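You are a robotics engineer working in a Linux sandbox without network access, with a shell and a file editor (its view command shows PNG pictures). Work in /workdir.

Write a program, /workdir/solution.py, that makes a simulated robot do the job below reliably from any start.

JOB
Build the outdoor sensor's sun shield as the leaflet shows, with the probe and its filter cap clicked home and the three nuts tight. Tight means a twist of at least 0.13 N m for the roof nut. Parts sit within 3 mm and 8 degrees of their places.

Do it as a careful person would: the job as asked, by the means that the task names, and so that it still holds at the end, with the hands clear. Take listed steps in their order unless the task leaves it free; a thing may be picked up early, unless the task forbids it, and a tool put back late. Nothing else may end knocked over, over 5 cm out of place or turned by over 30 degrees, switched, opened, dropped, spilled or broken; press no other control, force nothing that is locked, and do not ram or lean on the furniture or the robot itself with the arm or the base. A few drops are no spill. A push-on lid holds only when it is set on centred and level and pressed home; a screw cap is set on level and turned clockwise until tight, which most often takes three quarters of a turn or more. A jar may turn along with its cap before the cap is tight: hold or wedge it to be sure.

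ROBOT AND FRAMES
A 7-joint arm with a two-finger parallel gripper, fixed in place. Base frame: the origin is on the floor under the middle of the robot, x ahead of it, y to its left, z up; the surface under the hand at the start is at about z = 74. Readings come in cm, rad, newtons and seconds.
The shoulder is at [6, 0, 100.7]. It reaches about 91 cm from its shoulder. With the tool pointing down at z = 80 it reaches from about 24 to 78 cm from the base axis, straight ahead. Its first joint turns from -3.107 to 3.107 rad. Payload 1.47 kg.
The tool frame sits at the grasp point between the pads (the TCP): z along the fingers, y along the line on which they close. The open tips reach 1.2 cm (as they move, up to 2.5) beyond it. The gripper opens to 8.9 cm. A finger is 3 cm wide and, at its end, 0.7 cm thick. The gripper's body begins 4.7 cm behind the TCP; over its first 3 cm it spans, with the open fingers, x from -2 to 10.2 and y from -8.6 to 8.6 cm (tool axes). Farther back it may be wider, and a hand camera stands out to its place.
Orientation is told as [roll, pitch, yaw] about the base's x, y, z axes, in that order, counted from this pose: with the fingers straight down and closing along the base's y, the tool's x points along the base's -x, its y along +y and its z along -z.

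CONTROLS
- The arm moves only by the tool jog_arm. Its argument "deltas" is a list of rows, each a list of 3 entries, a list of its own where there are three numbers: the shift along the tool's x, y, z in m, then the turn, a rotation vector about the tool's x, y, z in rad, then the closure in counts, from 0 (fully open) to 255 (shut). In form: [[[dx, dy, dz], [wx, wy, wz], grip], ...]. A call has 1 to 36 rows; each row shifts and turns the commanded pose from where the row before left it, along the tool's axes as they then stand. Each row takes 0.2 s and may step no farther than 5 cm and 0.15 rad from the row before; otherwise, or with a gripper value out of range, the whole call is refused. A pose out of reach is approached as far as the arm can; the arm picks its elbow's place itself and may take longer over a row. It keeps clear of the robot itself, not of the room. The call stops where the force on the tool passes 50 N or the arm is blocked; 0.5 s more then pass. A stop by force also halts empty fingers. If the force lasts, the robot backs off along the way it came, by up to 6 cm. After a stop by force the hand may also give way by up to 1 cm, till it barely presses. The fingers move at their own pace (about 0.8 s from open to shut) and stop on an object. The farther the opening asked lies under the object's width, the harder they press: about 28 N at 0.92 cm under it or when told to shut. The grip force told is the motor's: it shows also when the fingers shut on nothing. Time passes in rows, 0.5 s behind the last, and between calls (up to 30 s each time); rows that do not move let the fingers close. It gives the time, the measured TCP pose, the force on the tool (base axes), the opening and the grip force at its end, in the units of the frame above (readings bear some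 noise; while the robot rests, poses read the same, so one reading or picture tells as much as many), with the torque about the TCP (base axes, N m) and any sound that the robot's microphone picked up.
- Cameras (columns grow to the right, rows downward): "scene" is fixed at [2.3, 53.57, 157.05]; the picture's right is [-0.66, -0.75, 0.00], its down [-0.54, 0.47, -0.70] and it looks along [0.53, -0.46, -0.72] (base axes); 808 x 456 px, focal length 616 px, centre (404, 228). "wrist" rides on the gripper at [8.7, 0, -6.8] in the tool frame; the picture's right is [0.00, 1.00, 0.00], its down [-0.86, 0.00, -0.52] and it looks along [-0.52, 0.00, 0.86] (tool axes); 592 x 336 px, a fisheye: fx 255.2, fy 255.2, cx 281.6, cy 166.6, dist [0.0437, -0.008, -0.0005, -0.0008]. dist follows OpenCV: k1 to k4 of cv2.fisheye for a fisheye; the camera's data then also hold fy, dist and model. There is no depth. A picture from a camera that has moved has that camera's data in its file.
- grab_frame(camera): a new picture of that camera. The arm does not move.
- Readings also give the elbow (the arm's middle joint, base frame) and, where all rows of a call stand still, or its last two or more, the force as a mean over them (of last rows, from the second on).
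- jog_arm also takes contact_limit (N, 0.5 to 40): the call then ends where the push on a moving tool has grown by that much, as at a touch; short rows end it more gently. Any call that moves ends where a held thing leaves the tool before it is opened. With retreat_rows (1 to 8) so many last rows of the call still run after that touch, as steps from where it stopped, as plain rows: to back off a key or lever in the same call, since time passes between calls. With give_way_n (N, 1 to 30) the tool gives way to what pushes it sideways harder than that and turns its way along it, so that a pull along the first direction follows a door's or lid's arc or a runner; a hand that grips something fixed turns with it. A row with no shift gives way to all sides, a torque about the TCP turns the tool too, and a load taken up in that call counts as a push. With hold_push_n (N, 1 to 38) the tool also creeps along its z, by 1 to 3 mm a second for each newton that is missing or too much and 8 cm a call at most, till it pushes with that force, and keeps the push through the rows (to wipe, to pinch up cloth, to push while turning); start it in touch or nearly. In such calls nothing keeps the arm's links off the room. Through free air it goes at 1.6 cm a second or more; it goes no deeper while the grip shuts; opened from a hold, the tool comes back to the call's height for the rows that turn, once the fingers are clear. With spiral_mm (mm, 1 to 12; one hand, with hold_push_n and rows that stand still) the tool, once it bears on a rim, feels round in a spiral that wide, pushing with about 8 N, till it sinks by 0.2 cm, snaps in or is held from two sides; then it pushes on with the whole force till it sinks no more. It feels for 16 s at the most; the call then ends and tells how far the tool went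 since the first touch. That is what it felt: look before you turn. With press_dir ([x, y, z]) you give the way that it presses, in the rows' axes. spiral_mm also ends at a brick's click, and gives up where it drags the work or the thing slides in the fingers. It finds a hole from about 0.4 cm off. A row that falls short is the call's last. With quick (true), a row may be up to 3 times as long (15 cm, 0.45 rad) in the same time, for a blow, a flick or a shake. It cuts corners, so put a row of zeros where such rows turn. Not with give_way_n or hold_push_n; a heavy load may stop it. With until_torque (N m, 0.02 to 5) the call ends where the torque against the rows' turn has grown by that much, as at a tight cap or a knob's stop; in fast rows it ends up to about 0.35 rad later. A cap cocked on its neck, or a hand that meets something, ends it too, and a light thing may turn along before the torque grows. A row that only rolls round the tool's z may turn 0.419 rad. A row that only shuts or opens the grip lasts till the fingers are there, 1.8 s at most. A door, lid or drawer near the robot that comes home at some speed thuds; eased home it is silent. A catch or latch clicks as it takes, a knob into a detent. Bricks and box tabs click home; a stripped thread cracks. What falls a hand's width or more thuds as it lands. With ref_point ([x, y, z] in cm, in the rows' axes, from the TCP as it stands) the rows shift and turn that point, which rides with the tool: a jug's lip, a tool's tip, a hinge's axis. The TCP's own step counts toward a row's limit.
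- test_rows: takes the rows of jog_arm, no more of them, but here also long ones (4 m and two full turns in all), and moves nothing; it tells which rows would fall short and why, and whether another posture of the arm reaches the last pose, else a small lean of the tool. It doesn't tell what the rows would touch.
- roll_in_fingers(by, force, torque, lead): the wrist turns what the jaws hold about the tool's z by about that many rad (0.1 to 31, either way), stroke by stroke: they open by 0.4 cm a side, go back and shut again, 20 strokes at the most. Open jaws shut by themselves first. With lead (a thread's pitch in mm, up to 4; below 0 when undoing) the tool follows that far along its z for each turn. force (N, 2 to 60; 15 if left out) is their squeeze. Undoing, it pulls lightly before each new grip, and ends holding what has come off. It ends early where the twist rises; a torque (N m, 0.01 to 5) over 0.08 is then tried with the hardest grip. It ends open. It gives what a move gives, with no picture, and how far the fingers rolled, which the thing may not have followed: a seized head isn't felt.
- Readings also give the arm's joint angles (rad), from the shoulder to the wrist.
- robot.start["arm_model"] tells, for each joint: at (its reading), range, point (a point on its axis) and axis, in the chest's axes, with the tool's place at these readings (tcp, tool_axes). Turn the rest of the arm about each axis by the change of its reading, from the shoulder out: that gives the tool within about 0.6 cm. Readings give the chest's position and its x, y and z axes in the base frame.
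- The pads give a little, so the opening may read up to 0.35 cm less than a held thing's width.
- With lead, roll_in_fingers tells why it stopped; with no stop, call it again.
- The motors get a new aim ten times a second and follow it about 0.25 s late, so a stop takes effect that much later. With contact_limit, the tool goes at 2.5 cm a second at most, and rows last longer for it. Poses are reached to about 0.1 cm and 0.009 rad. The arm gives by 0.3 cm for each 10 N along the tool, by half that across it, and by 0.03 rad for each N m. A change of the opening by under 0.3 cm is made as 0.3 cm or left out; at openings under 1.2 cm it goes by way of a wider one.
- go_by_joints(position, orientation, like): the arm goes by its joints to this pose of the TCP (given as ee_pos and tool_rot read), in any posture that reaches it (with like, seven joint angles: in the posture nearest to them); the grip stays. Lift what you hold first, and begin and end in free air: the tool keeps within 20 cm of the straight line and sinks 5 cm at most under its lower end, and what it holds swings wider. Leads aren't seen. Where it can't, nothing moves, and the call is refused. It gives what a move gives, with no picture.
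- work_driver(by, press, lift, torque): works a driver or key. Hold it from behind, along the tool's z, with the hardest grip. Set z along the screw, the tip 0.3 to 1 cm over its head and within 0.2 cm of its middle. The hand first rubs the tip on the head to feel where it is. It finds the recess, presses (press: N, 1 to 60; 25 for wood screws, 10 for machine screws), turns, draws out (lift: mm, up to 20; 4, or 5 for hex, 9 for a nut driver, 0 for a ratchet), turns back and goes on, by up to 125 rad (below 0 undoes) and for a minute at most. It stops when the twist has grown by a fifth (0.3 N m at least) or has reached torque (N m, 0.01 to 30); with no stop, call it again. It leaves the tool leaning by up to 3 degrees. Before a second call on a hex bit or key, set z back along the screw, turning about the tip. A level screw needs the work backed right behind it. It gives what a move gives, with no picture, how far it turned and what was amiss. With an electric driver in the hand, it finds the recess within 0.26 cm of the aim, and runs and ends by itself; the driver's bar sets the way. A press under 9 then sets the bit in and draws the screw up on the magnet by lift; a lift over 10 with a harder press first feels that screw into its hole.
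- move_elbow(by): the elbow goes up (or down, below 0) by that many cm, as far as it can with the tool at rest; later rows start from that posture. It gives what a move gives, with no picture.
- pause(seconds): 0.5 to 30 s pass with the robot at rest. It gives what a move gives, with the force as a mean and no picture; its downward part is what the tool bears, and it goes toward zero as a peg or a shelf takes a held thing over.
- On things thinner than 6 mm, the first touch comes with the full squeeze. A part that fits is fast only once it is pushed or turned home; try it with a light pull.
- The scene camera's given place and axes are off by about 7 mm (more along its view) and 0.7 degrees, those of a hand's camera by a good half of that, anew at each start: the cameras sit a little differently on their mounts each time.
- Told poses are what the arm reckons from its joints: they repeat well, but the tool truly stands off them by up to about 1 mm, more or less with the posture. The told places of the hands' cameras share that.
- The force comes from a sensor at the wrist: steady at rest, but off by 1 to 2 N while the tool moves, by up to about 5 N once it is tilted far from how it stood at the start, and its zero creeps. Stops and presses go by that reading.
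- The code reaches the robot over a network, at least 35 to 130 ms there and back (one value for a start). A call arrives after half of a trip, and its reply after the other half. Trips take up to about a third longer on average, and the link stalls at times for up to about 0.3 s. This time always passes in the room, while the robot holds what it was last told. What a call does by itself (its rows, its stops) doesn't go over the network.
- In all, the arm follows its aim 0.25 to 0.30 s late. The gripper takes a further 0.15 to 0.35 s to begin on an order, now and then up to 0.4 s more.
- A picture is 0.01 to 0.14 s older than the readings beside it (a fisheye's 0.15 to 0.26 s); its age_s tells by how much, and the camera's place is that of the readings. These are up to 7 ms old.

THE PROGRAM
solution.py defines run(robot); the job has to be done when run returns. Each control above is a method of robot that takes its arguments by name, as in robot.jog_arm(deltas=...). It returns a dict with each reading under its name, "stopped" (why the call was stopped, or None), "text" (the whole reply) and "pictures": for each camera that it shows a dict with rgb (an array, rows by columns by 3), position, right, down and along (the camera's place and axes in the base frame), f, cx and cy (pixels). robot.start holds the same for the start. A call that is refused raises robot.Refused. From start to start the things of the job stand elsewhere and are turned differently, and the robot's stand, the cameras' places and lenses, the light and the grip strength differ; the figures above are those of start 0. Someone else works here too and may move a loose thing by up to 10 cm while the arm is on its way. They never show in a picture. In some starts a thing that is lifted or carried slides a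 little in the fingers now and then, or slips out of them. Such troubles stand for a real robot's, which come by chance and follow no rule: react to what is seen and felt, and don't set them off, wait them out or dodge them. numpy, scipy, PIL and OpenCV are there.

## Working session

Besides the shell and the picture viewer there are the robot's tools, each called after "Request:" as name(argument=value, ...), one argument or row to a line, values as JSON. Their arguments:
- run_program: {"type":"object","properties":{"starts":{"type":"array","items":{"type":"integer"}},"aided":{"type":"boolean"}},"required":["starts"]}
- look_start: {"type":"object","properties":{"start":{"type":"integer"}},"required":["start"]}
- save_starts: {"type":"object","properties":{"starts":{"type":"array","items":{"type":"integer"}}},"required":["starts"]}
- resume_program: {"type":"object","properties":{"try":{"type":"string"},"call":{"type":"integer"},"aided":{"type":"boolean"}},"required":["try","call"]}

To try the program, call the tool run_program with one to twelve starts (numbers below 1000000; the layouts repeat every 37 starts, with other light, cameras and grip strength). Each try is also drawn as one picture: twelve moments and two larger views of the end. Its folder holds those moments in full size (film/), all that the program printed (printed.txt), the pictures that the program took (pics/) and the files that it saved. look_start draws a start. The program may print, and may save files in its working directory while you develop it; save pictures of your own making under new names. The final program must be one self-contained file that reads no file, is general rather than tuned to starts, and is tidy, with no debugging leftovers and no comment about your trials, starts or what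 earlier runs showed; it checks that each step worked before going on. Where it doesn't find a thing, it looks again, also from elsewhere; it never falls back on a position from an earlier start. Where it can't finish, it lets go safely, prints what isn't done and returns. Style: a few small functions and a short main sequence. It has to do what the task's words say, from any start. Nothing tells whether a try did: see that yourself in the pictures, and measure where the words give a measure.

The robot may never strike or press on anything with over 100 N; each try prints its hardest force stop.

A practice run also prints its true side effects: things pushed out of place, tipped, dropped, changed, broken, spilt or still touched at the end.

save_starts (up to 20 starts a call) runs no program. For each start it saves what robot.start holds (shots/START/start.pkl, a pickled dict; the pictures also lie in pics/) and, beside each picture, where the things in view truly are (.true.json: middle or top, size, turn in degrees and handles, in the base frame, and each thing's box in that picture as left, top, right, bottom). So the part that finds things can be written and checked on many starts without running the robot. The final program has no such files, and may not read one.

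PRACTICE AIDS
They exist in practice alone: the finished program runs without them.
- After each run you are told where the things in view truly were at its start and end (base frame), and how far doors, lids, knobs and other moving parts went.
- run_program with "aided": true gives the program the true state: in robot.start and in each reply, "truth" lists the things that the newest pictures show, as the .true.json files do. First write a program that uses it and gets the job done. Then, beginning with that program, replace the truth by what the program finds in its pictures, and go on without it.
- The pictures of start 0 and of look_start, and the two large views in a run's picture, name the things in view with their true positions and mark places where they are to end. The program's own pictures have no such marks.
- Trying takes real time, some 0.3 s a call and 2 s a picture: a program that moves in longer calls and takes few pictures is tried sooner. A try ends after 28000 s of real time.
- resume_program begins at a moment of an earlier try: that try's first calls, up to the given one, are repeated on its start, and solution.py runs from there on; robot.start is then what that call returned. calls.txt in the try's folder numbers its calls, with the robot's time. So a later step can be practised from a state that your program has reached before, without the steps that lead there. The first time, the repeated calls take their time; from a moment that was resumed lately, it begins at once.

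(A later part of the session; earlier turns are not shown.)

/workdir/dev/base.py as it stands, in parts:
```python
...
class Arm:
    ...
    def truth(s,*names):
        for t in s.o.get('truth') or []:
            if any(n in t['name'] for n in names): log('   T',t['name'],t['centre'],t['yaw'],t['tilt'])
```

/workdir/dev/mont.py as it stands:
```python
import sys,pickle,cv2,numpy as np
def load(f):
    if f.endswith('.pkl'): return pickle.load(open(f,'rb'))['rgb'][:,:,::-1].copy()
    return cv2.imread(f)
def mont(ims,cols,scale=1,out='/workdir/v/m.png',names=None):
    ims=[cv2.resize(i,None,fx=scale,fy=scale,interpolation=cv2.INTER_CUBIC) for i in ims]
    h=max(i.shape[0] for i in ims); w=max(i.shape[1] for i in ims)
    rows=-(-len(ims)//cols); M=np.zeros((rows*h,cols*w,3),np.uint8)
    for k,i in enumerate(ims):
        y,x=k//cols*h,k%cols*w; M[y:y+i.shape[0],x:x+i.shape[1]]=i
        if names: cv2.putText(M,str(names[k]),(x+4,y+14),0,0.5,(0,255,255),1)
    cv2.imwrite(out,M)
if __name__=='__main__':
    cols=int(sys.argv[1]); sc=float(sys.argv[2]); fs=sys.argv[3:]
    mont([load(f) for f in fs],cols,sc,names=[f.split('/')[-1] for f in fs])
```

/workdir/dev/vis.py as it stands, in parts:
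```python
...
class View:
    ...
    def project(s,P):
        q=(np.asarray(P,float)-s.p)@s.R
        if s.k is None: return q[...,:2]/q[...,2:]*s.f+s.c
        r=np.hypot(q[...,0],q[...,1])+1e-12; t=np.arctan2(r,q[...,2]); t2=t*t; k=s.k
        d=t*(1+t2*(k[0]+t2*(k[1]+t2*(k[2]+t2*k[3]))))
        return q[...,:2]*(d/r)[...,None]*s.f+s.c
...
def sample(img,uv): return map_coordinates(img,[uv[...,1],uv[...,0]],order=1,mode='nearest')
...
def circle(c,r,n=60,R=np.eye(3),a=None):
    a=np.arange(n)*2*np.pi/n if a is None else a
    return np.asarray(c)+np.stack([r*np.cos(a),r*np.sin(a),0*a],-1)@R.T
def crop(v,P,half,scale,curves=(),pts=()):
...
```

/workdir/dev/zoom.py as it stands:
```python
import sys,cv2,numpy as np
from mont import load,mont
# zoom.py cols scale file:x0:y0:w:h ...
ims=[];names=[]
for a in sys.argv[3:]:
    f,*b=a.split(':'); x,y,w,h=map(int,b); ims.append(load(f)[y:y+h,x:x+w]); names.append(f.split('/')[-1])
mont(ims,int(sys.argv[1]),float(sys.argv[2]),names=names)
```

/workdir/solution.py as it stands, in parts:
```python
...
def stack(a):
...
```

View /workdir/v/m.png

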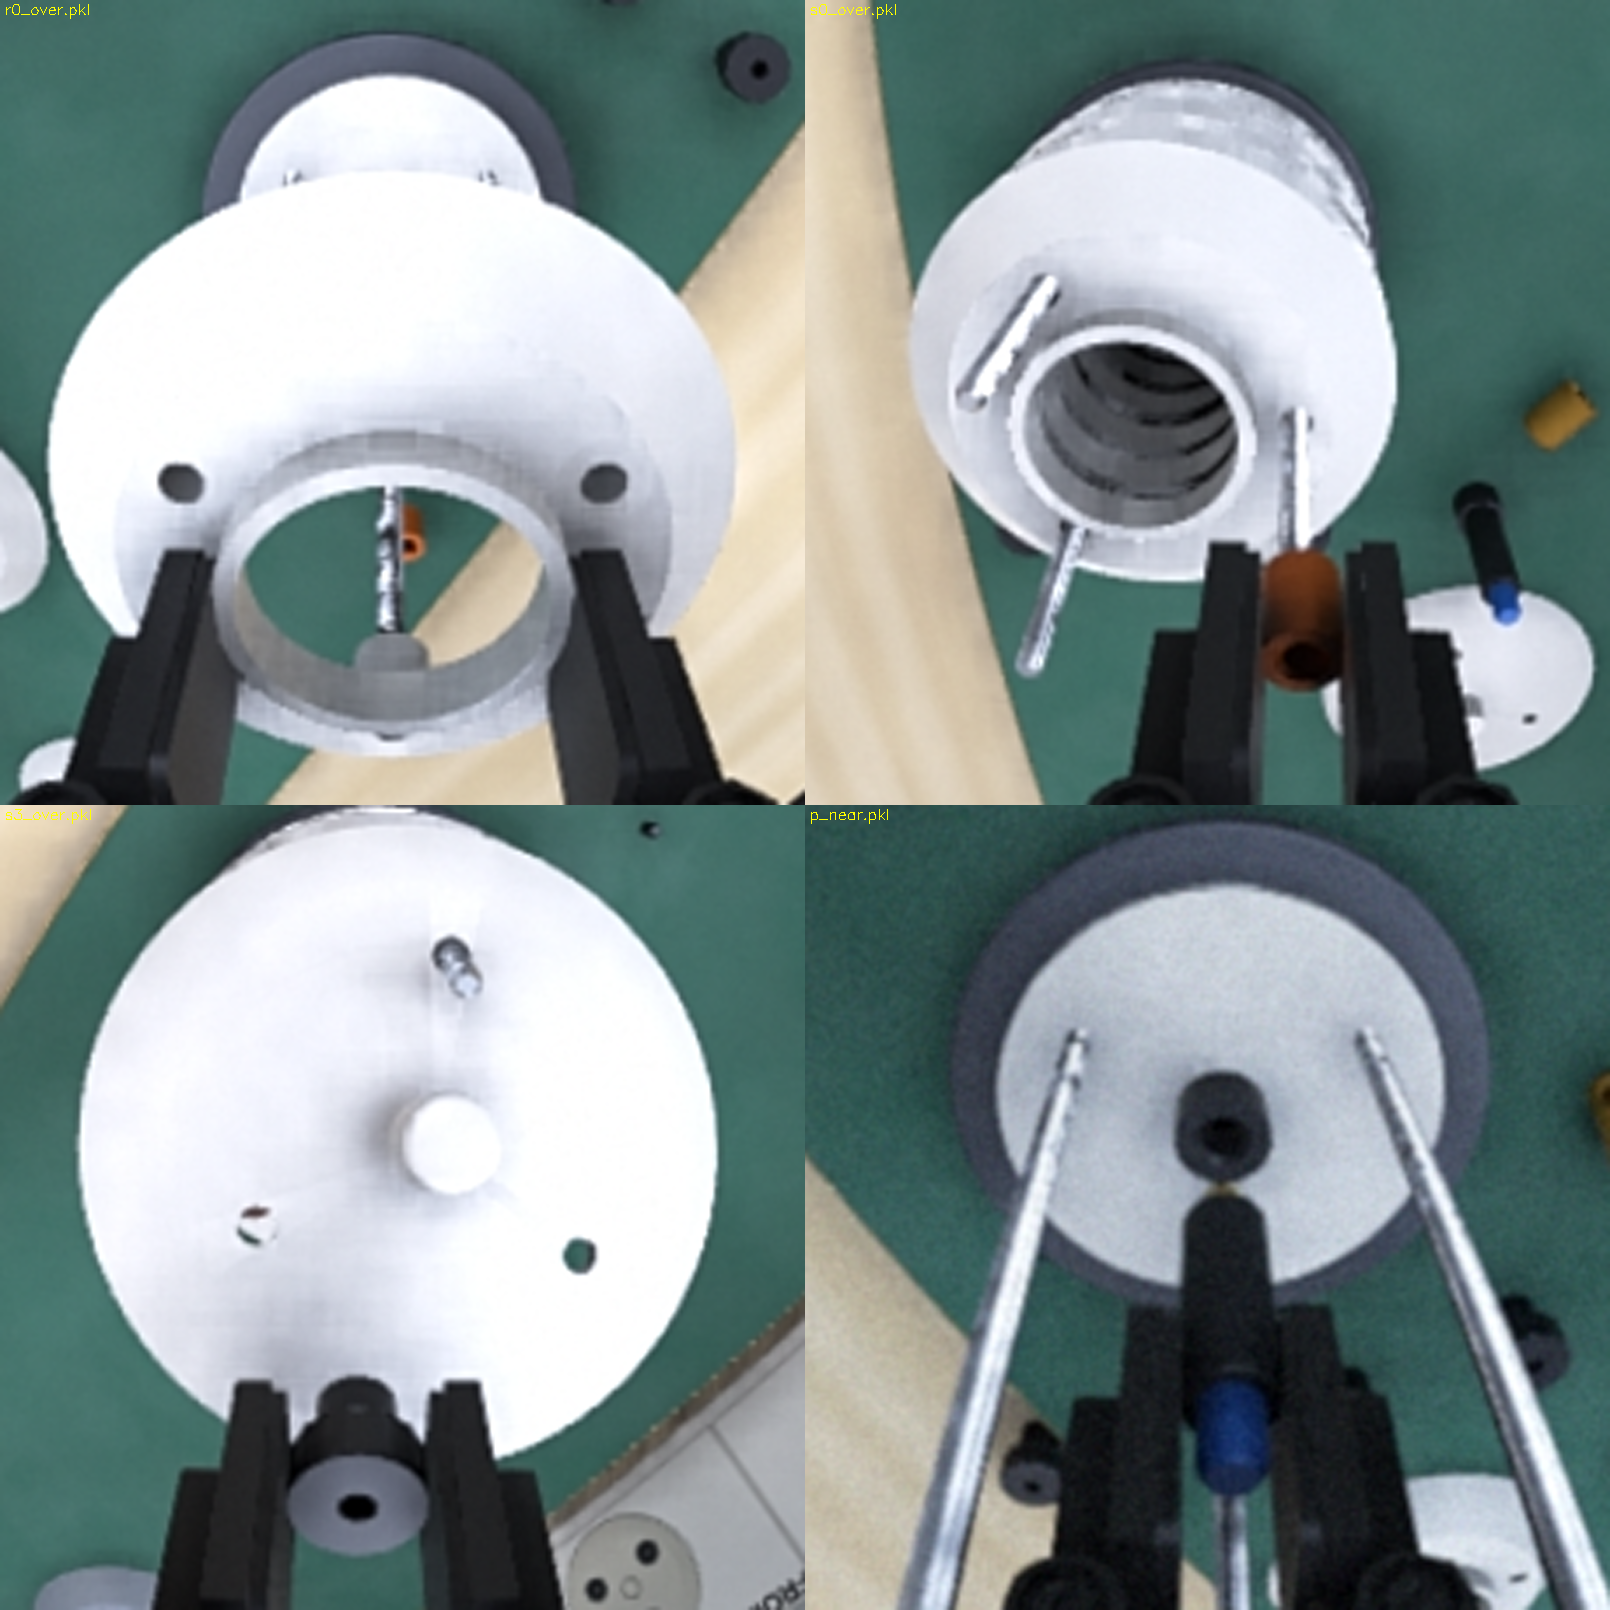

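```bash
cd /workdir; python3 - <<'E'
import cv2,sys
sys.path.insert(0,'dev')
from mont import mont
import pickle
S=[5,7,11,12,15,16,19,22,27,29,33,36]
ims=[pickle.load(open(f'shots/{i}/start.pkl','rb'))['pictures']['scene']['rgb'][:,:,::-1].copy() for i in S]
mont(ims,3,.72,names=S)
s=pickle.load(open('shots/5/start.pkl','rb')); print(s.keys()); print(s['arm_model']); print({k:v for k,v in s['pictures']['wrist'].items() if k!='rgb'})
E
```

```text
dict_keys(['stopped', 'text', 'time', 'ee_pos', 'tool_rot', 'ft_force', 'moment', 'width', 'grip_force', 'joint angles', 'elbow', 'chest position', 'chest axes', 'pictures', 'arm_model'])
{'at': [-0.60336, -0.04869, 0.02391, 1.77081, 0.00122, 1.4193, 2.56179], 'range': [[-3.05433, 3.05433], [-2.02458, 2.05949], [-3.05433, 3.05433], [-0.05236, 3.15905], [-3.05433, 3.05433], [-1.65806, 3.10669], [-3.05433, 3.05433]], 'point': [[6.0, 0.0, 0.0], [6.0, 0.0, 0.0], [4.83, 0.81, 29.27], [9.21, -2.06, 29.52], [38.52, -21.24, 32.02], [38.52, -21.24, 32.02], [44.88, -25.41, 22.32]], 'axis': [[0.0, 0.0, 1.0], [0.5675, 0.8234, 0.0], [-0.0401, 0.0276, 0.9988], [0.5476, 0.8367, -0.0012], [0.827, -0.5415, -0.1508], [0.5478, 0.8366, 0.0], [0.0001, -0.0001, -1.0]], 'slides': [False, False, False, False, False, False, False], 'tcp': [44.88, -25.41, 7.34], 'tool_axes': [[-1.0, 0.0, -0.0001], [0.0, 1.0, -0.0001], [0.0001, -0.0001, -1.0]]}
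{'position': array([ 36.19, -25.45, 114.82]), 'right': array([ 1.e-04,  1.e+00, -6.e-04]), 'down': array([8.555e-01, 2.000e-04, 5.179e-01]), 'along': array([ 5.179e-01, -6.000e-04, -8.555e-01]), 'f': 255.2, 'cx': 281.6, 'cy': 166.6, 'fy': 255.2, 'dist': array([ 0.0437, -0.008 , -0.0005, -0.0008]), 'model': 'fisheye', 'age_s': 0.204}
```

View /workdir/v/m.png

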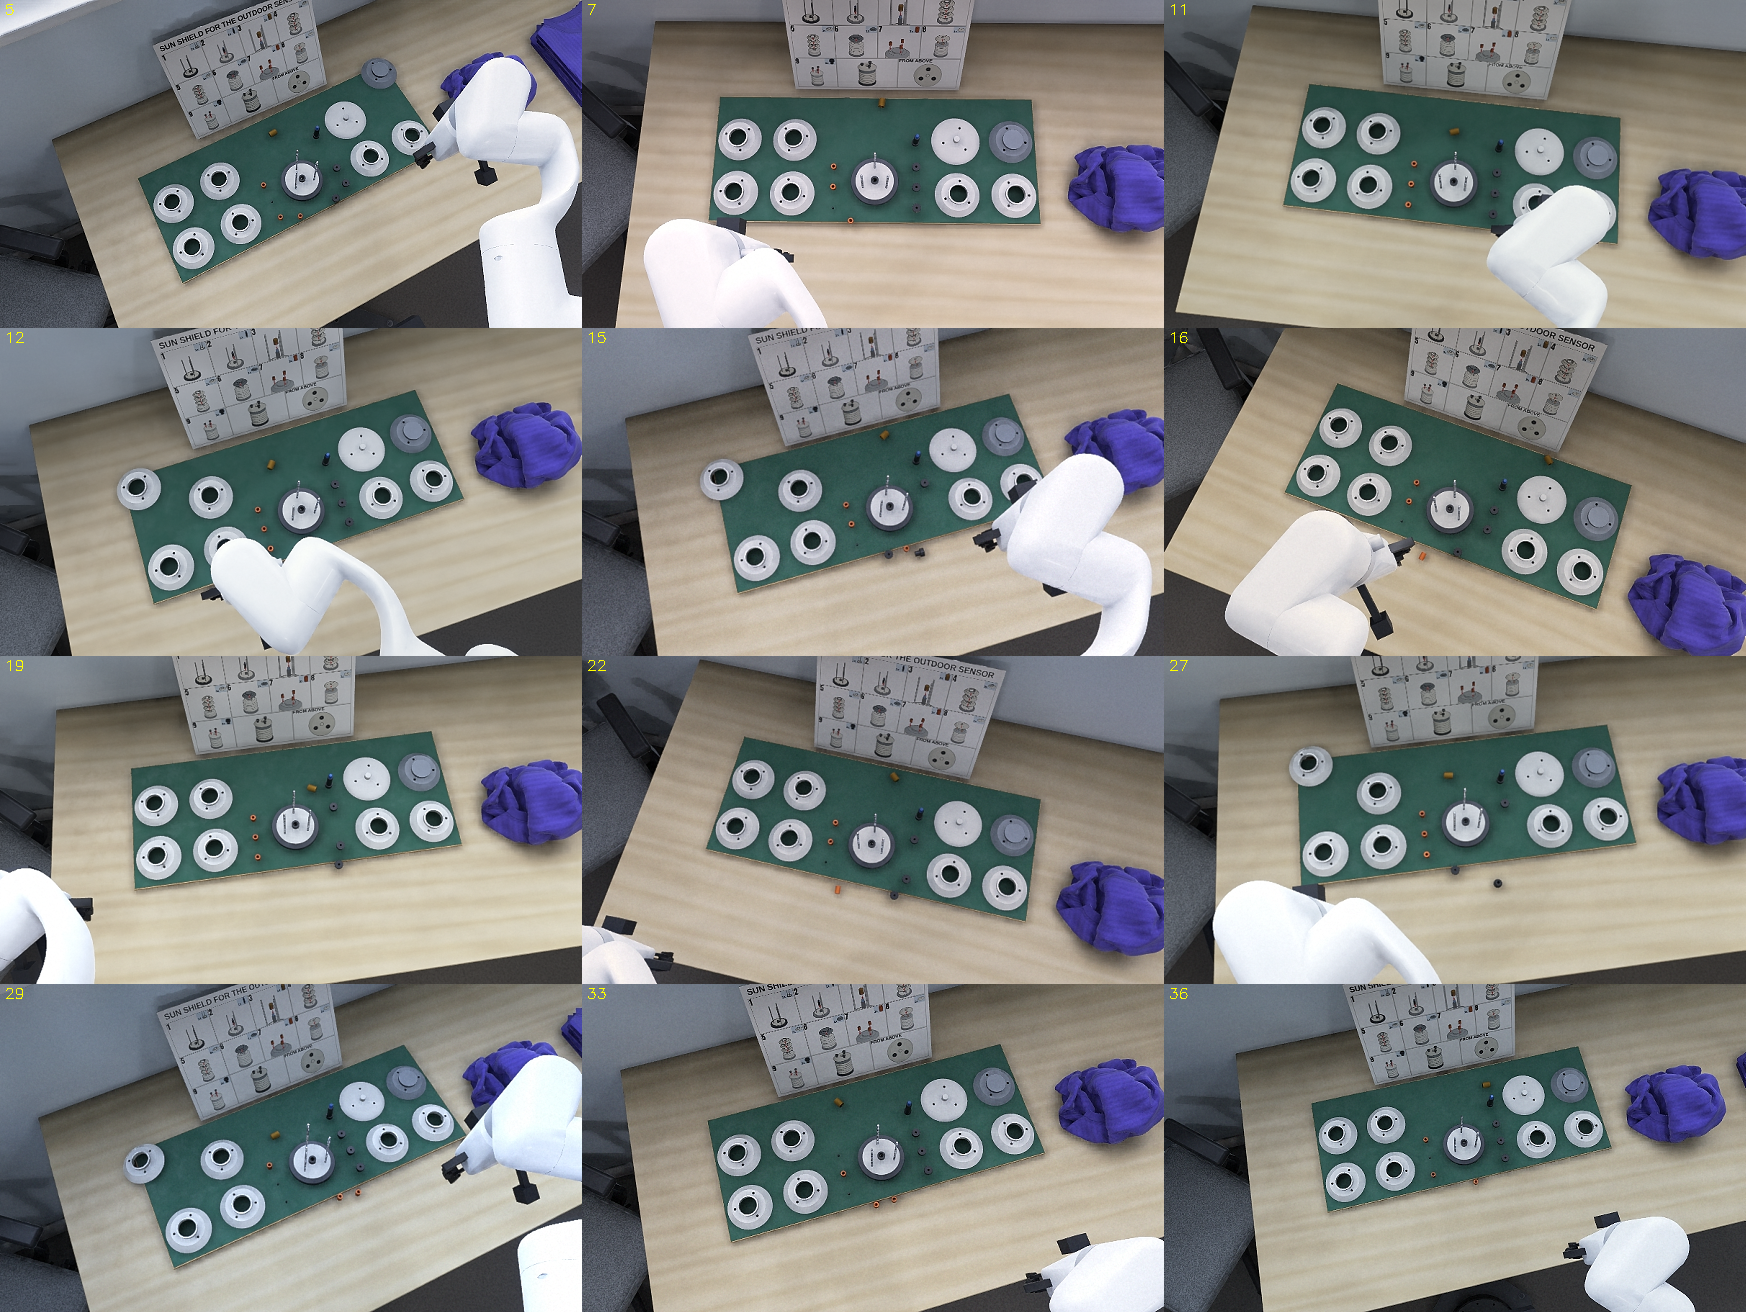

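```bash
cd /workdir
cat > dev/col.py <<'E'
import sys; sys.path[:0]=['/workdir','/workdir/dev']
from vis import *; from tr import truth
np.set_printoptions(suppress=True,linewidth=170,precision=2)
S={}
for i in range(37):
    v=View(pickle.load(open(f'shots/{i}/start.pkl','rb'))['pictures']['wrist']); T=truth(i); im=cv2.GaussianBlur(v.rgb,(0,0),.8)
    f=[t for t in T if t['name']=='shield foot'][0]; a=np.radians(f['yaw']+90); R=Rot.from_euler('z',a).as_matrix(); F=np.r_[f['centre'][:2],75]
    def col(P):
        uv=v.project(np.atleast_2d(P)); return np.stack([sample(im[...,k],uv) for k in range(3)],-1)
    mat=np.median(col(F+np.array([[10,y,0] for y in range(-6,13)])@R.T),0)
    add=lambda k,c:S.setdefault(k,[]).append(np.r_[c,c/mat])
    add('mat',mat); add('table',np.median(col(F+np.array([[-14,y,-1] for y in range(-16,17,2)])@R.T),0))
    add('base',np.median(col(circle(F+[0,0,1.2],5.2)),0))
    for t in T:
        c=np.array(t['centre'])
        if np.linalg.norm(c[:2]-v.p[:2])>32: continue
        if t['name'] in('louvre ring','shut louvre','shield roof'): add(t['name'],np.median(col(circle(c,4.2)),0))
        G=np.stack(np.meshgrid(*[np.linspace(-1,1,15)]*2,[0]),-1).reshape(-1,3); C=col(c+G)
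        if t['name'] in('roof sleeve','filter cap'): s=(C[:,0]-C[:,2])/(C[:,0]+C[:,2]+20); add(t['name'],np.median(C[np.argsort(-s)[:25]],0))
        if t['name']=='roof nut': s=C[:,1]-C[:,0]+.3*C.sum(1); add('nut',np.median(C[np.argsort(s)[:60]],0))
        if t['name']=='sensor probe': C=col(c+G+[0,0,2.6]); s=C[:,2]-C[:,1]; add('tip',np.median(C[np.argsort(-s)[:15]],0))
for k,x in S.items():
    x=np.array(x); c=x[:,:3]; ch=np.c_[np.log((c[:,0]+4)/(c[:,1]+4)),np.log((c[:,2]+4)/(c[:,1]+4))]
    print(k,len(x))
    for q in(3,50,97): print('   ',np.percentile(np.c_[x,ch],q,axis=0))
E
python3 dev/col.py
```

```text
mat 37
    [33.56 37.24 38.92  1.    1.    1.   -0.53 -0.09]
    [56.96 96.09 89.13  1.    1.    1.   -0.48 -0.05]
    [ 71.58 118.58 112.26   1.     1.     1.    -0.11   0.08]
table 37
    [178.5  177.25 163.78   3.33   1.95   1.92  -0.01  -0.1 ]
    [213.48 207.68 197.27   3.73   2.17   2.17   0.03  -0.06]
    [252.4  249.83 237.08   6.31   5.29   4.94   0.06  -0.01]
base 37
    [52.75 63.94 69.78  0.99  0.91  0.97 -0.15  0.08]
    [ 92.46  99.45 114.94   1.59   1.03   1.27  -0.09   0.14]
    [111.85 123.07 140.51   2.82   2.8    3.03  -0.04   0.18]
louvre ring 59
    [165.93 175.37 185.15   3.18   1.94   2.13  -0.06   0.01]
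    [205.53 210.68 218.34   3.56   2.19   2.4   -0.02   0.03]
    [237.13 241.22 248.51   3.97   2.37   2.61   0.     0.07]
roof sleeve 59
    [62.87 31.36 11.55  1.22  0.36  0.15  0.43 -0.86]
    [102.08  54.58  29.23   1.76   0.57   0.34   0.58  -0.52]
    [203.93 115.36  78.09   3.71   1.23   0.81   0.69  -0.29]
shield roof 1
    [208.97 214.16 227.99   3.63   2.2    2.46  -0.02   0.06]
    [208.97 214.16 227.99   3.63   2.2    2.46  -0.02   0.06]
    [208.97 214.16 227.99   3.63   2.2    2.46  -0.02   0.06]
tip 6
    [ 19.88  48.69 100.61   0.4    0.57   1.25  -0.79   0.52]
    [ 32.11  65.47 120.28   0.57   0.71   1.38  -0.65   0.59]
    [ 45.12  81.11 139.74   0.77   0.84   1.58  -0.55   0.69]
nut 47
    [15.25 25.36 27.13  0.28  0.26  0.3  -0.46 -0.04]
    [36.45 47.31 49.06  0.69  0.49  0.56 -0.19  0.05]
    [67.71 73.48 81.52  1.18  0.76  0.88 -0.    0.14]
filter cap 1
    [106.65  79.63  32.42   1.81   0.83   0.37   0.28  -0.83]
    [106.65  79.63  32.42   1.81   0.83   0.37   0.28  -0.83]
    [106.65  79.63  32.42   1.81   0.83   0.37   0.28  -0.83]
```

```bash
cd /workdir; python3 - <<'E'
import sys; sys.path.insert(0,'dev')
from vis import *; from mont import mont
ims=[];nm=[]
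for f in ['009_start10/c_top','009_start10/c_before','009_start10/c_grip','009_start18/c_top','009_start18/c_before','009_start18/c_grip','009_start31/s0_in','009_start31/r0_deep','008_start2/p_before','008_start4/p_before','008_start4/p_over','008_start2/p_over','008_start2/p_near','008_start2/p_end','008_start4/p_grip']:
    v=load('runs/'+f+'.pkl'); n='filter cap'
    if f.endswith(('p_grip','p_near','p_end','p_before')): n='sensor probe'
    if f.endswith('r0_deep'): n='roof nut'
    T=[t for t in v.pic['truth'] if t['name']==n]
    if not T: continue
    ims.append(crop(v,np.array(T[0]['centre']),42,4)); nm.append(f[4:]+' y%d'%T[0]['yaw'])
mont(ims,5,1,names=nm)
E
```

```text
Traceback (most recent call last):
  File "<stdin>", line 5, in <module>
  File "/workdir/dev/vis.py", line 27, in load
    def load(f,m=np.zeros(6)): return View(pickle.load(open(f,'rb')),m)
                                                       ~~~~^^^^^^^^
FileNotFoundError: [Errno 2] No such file or directory: 'runs/008_start4/p_before.pkl'
```

View /workdir/v/m.png

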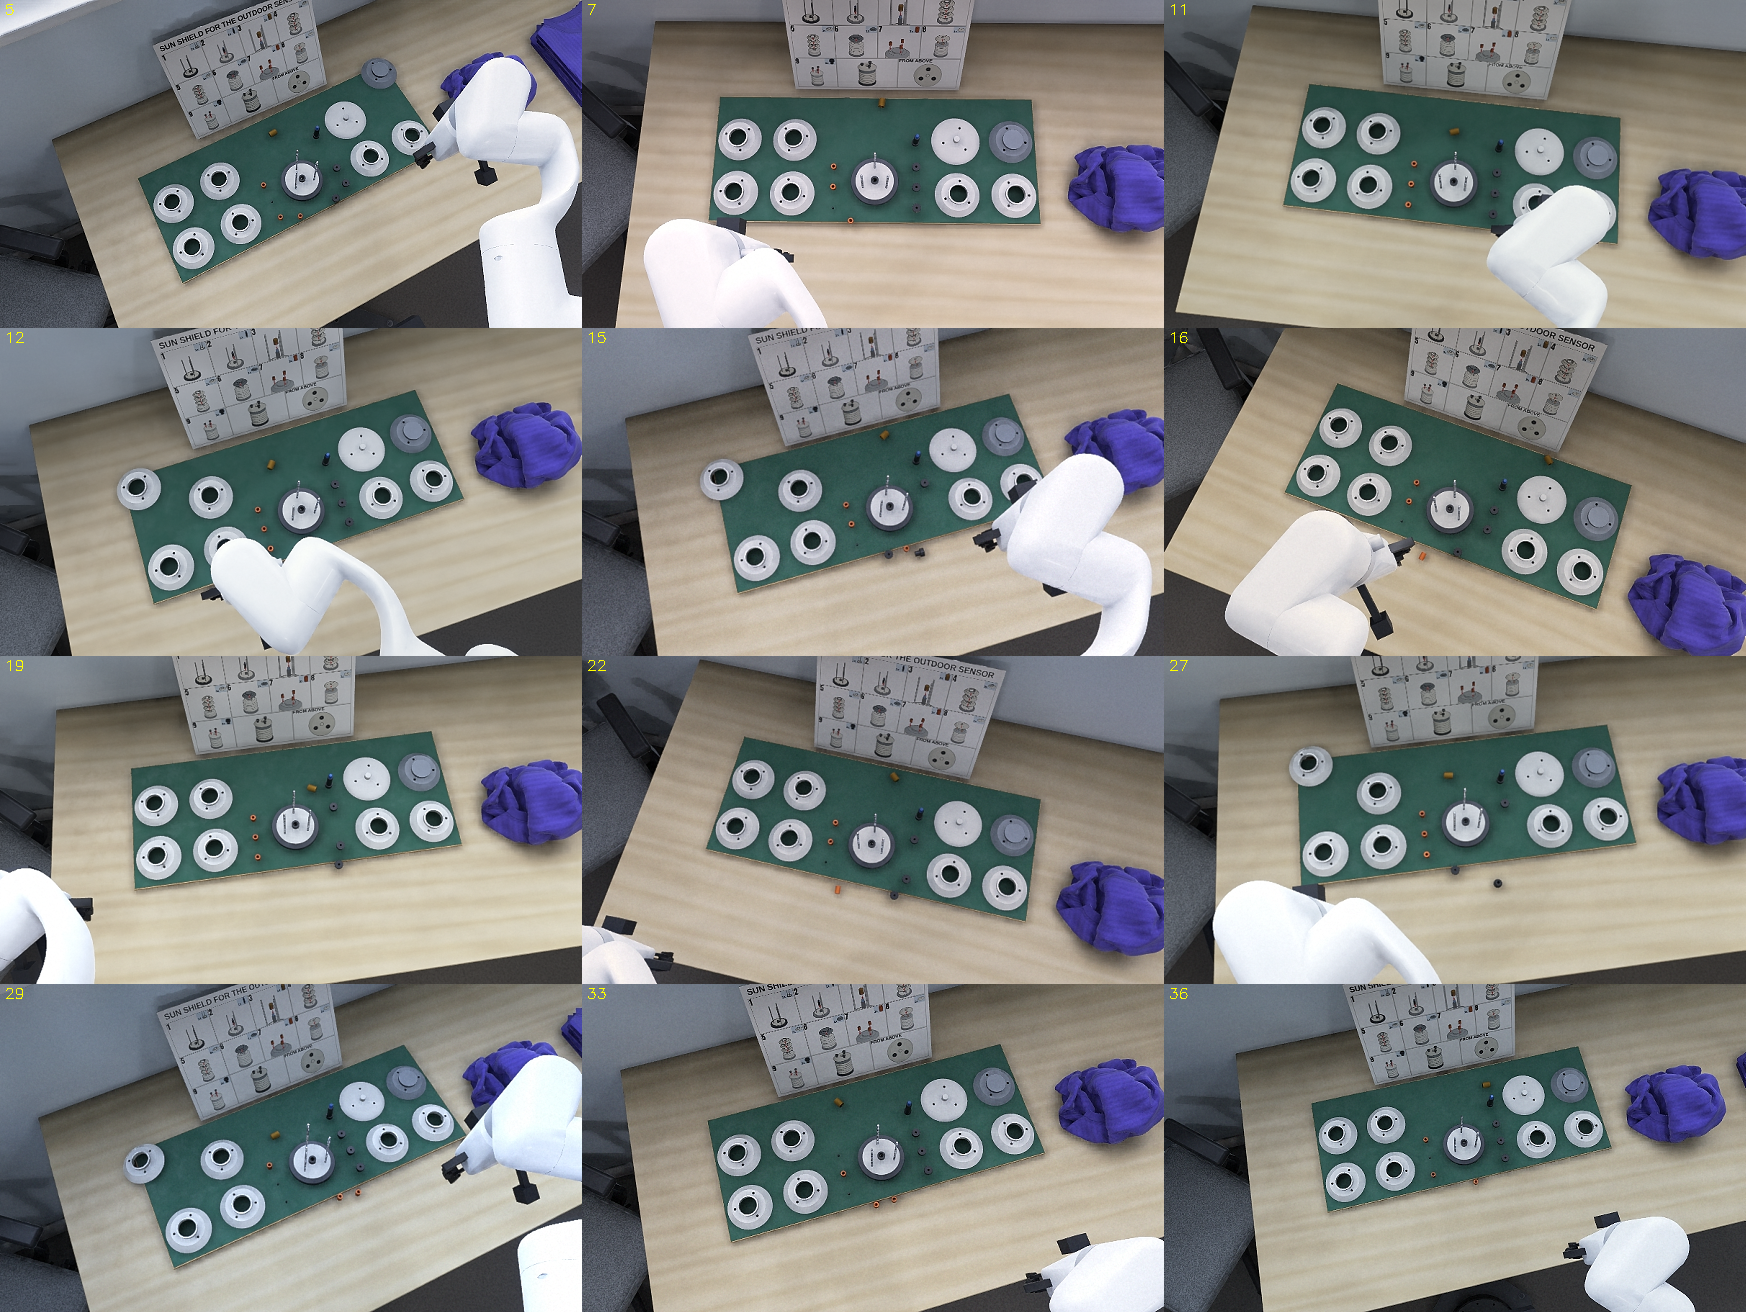

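```bash
cd /workdir; python3 - <<'E'
import sys,os; sys.path.insert(0,'dev')
from vis import *; from mont import mont
ims=[];nm=[]
for f in ['009_start10/c_top','009_start10/c_before','009_start10/c_grip','009_start18/c_top','009_start18/c_before','009_start18/c_grip','009_start31/s0_in','009_start31/r0_deep','008_start2/p_before','008_start2/p_over','008_start2/p_near','008_start2/p_end']:
    v=load('runs/'+f+'.pkl'); n='filter cap'
    if f.endswith(('p_grip','p_near','p_end','p_before')): n='sensor probe'
    if f.endswith('r0_deep'): n='roof nut'
    T=[t for t in v.pic['truth'] if t['name']==n]
    if not T: continue
    ims.append(crop(v,np.array(T[0]['centre']),36,4)); nm.append(f[4:]+' y%d'%T[0]['yaw'])
mont(ims,6,1,names=nm)
E
```

```text
(no output)
```

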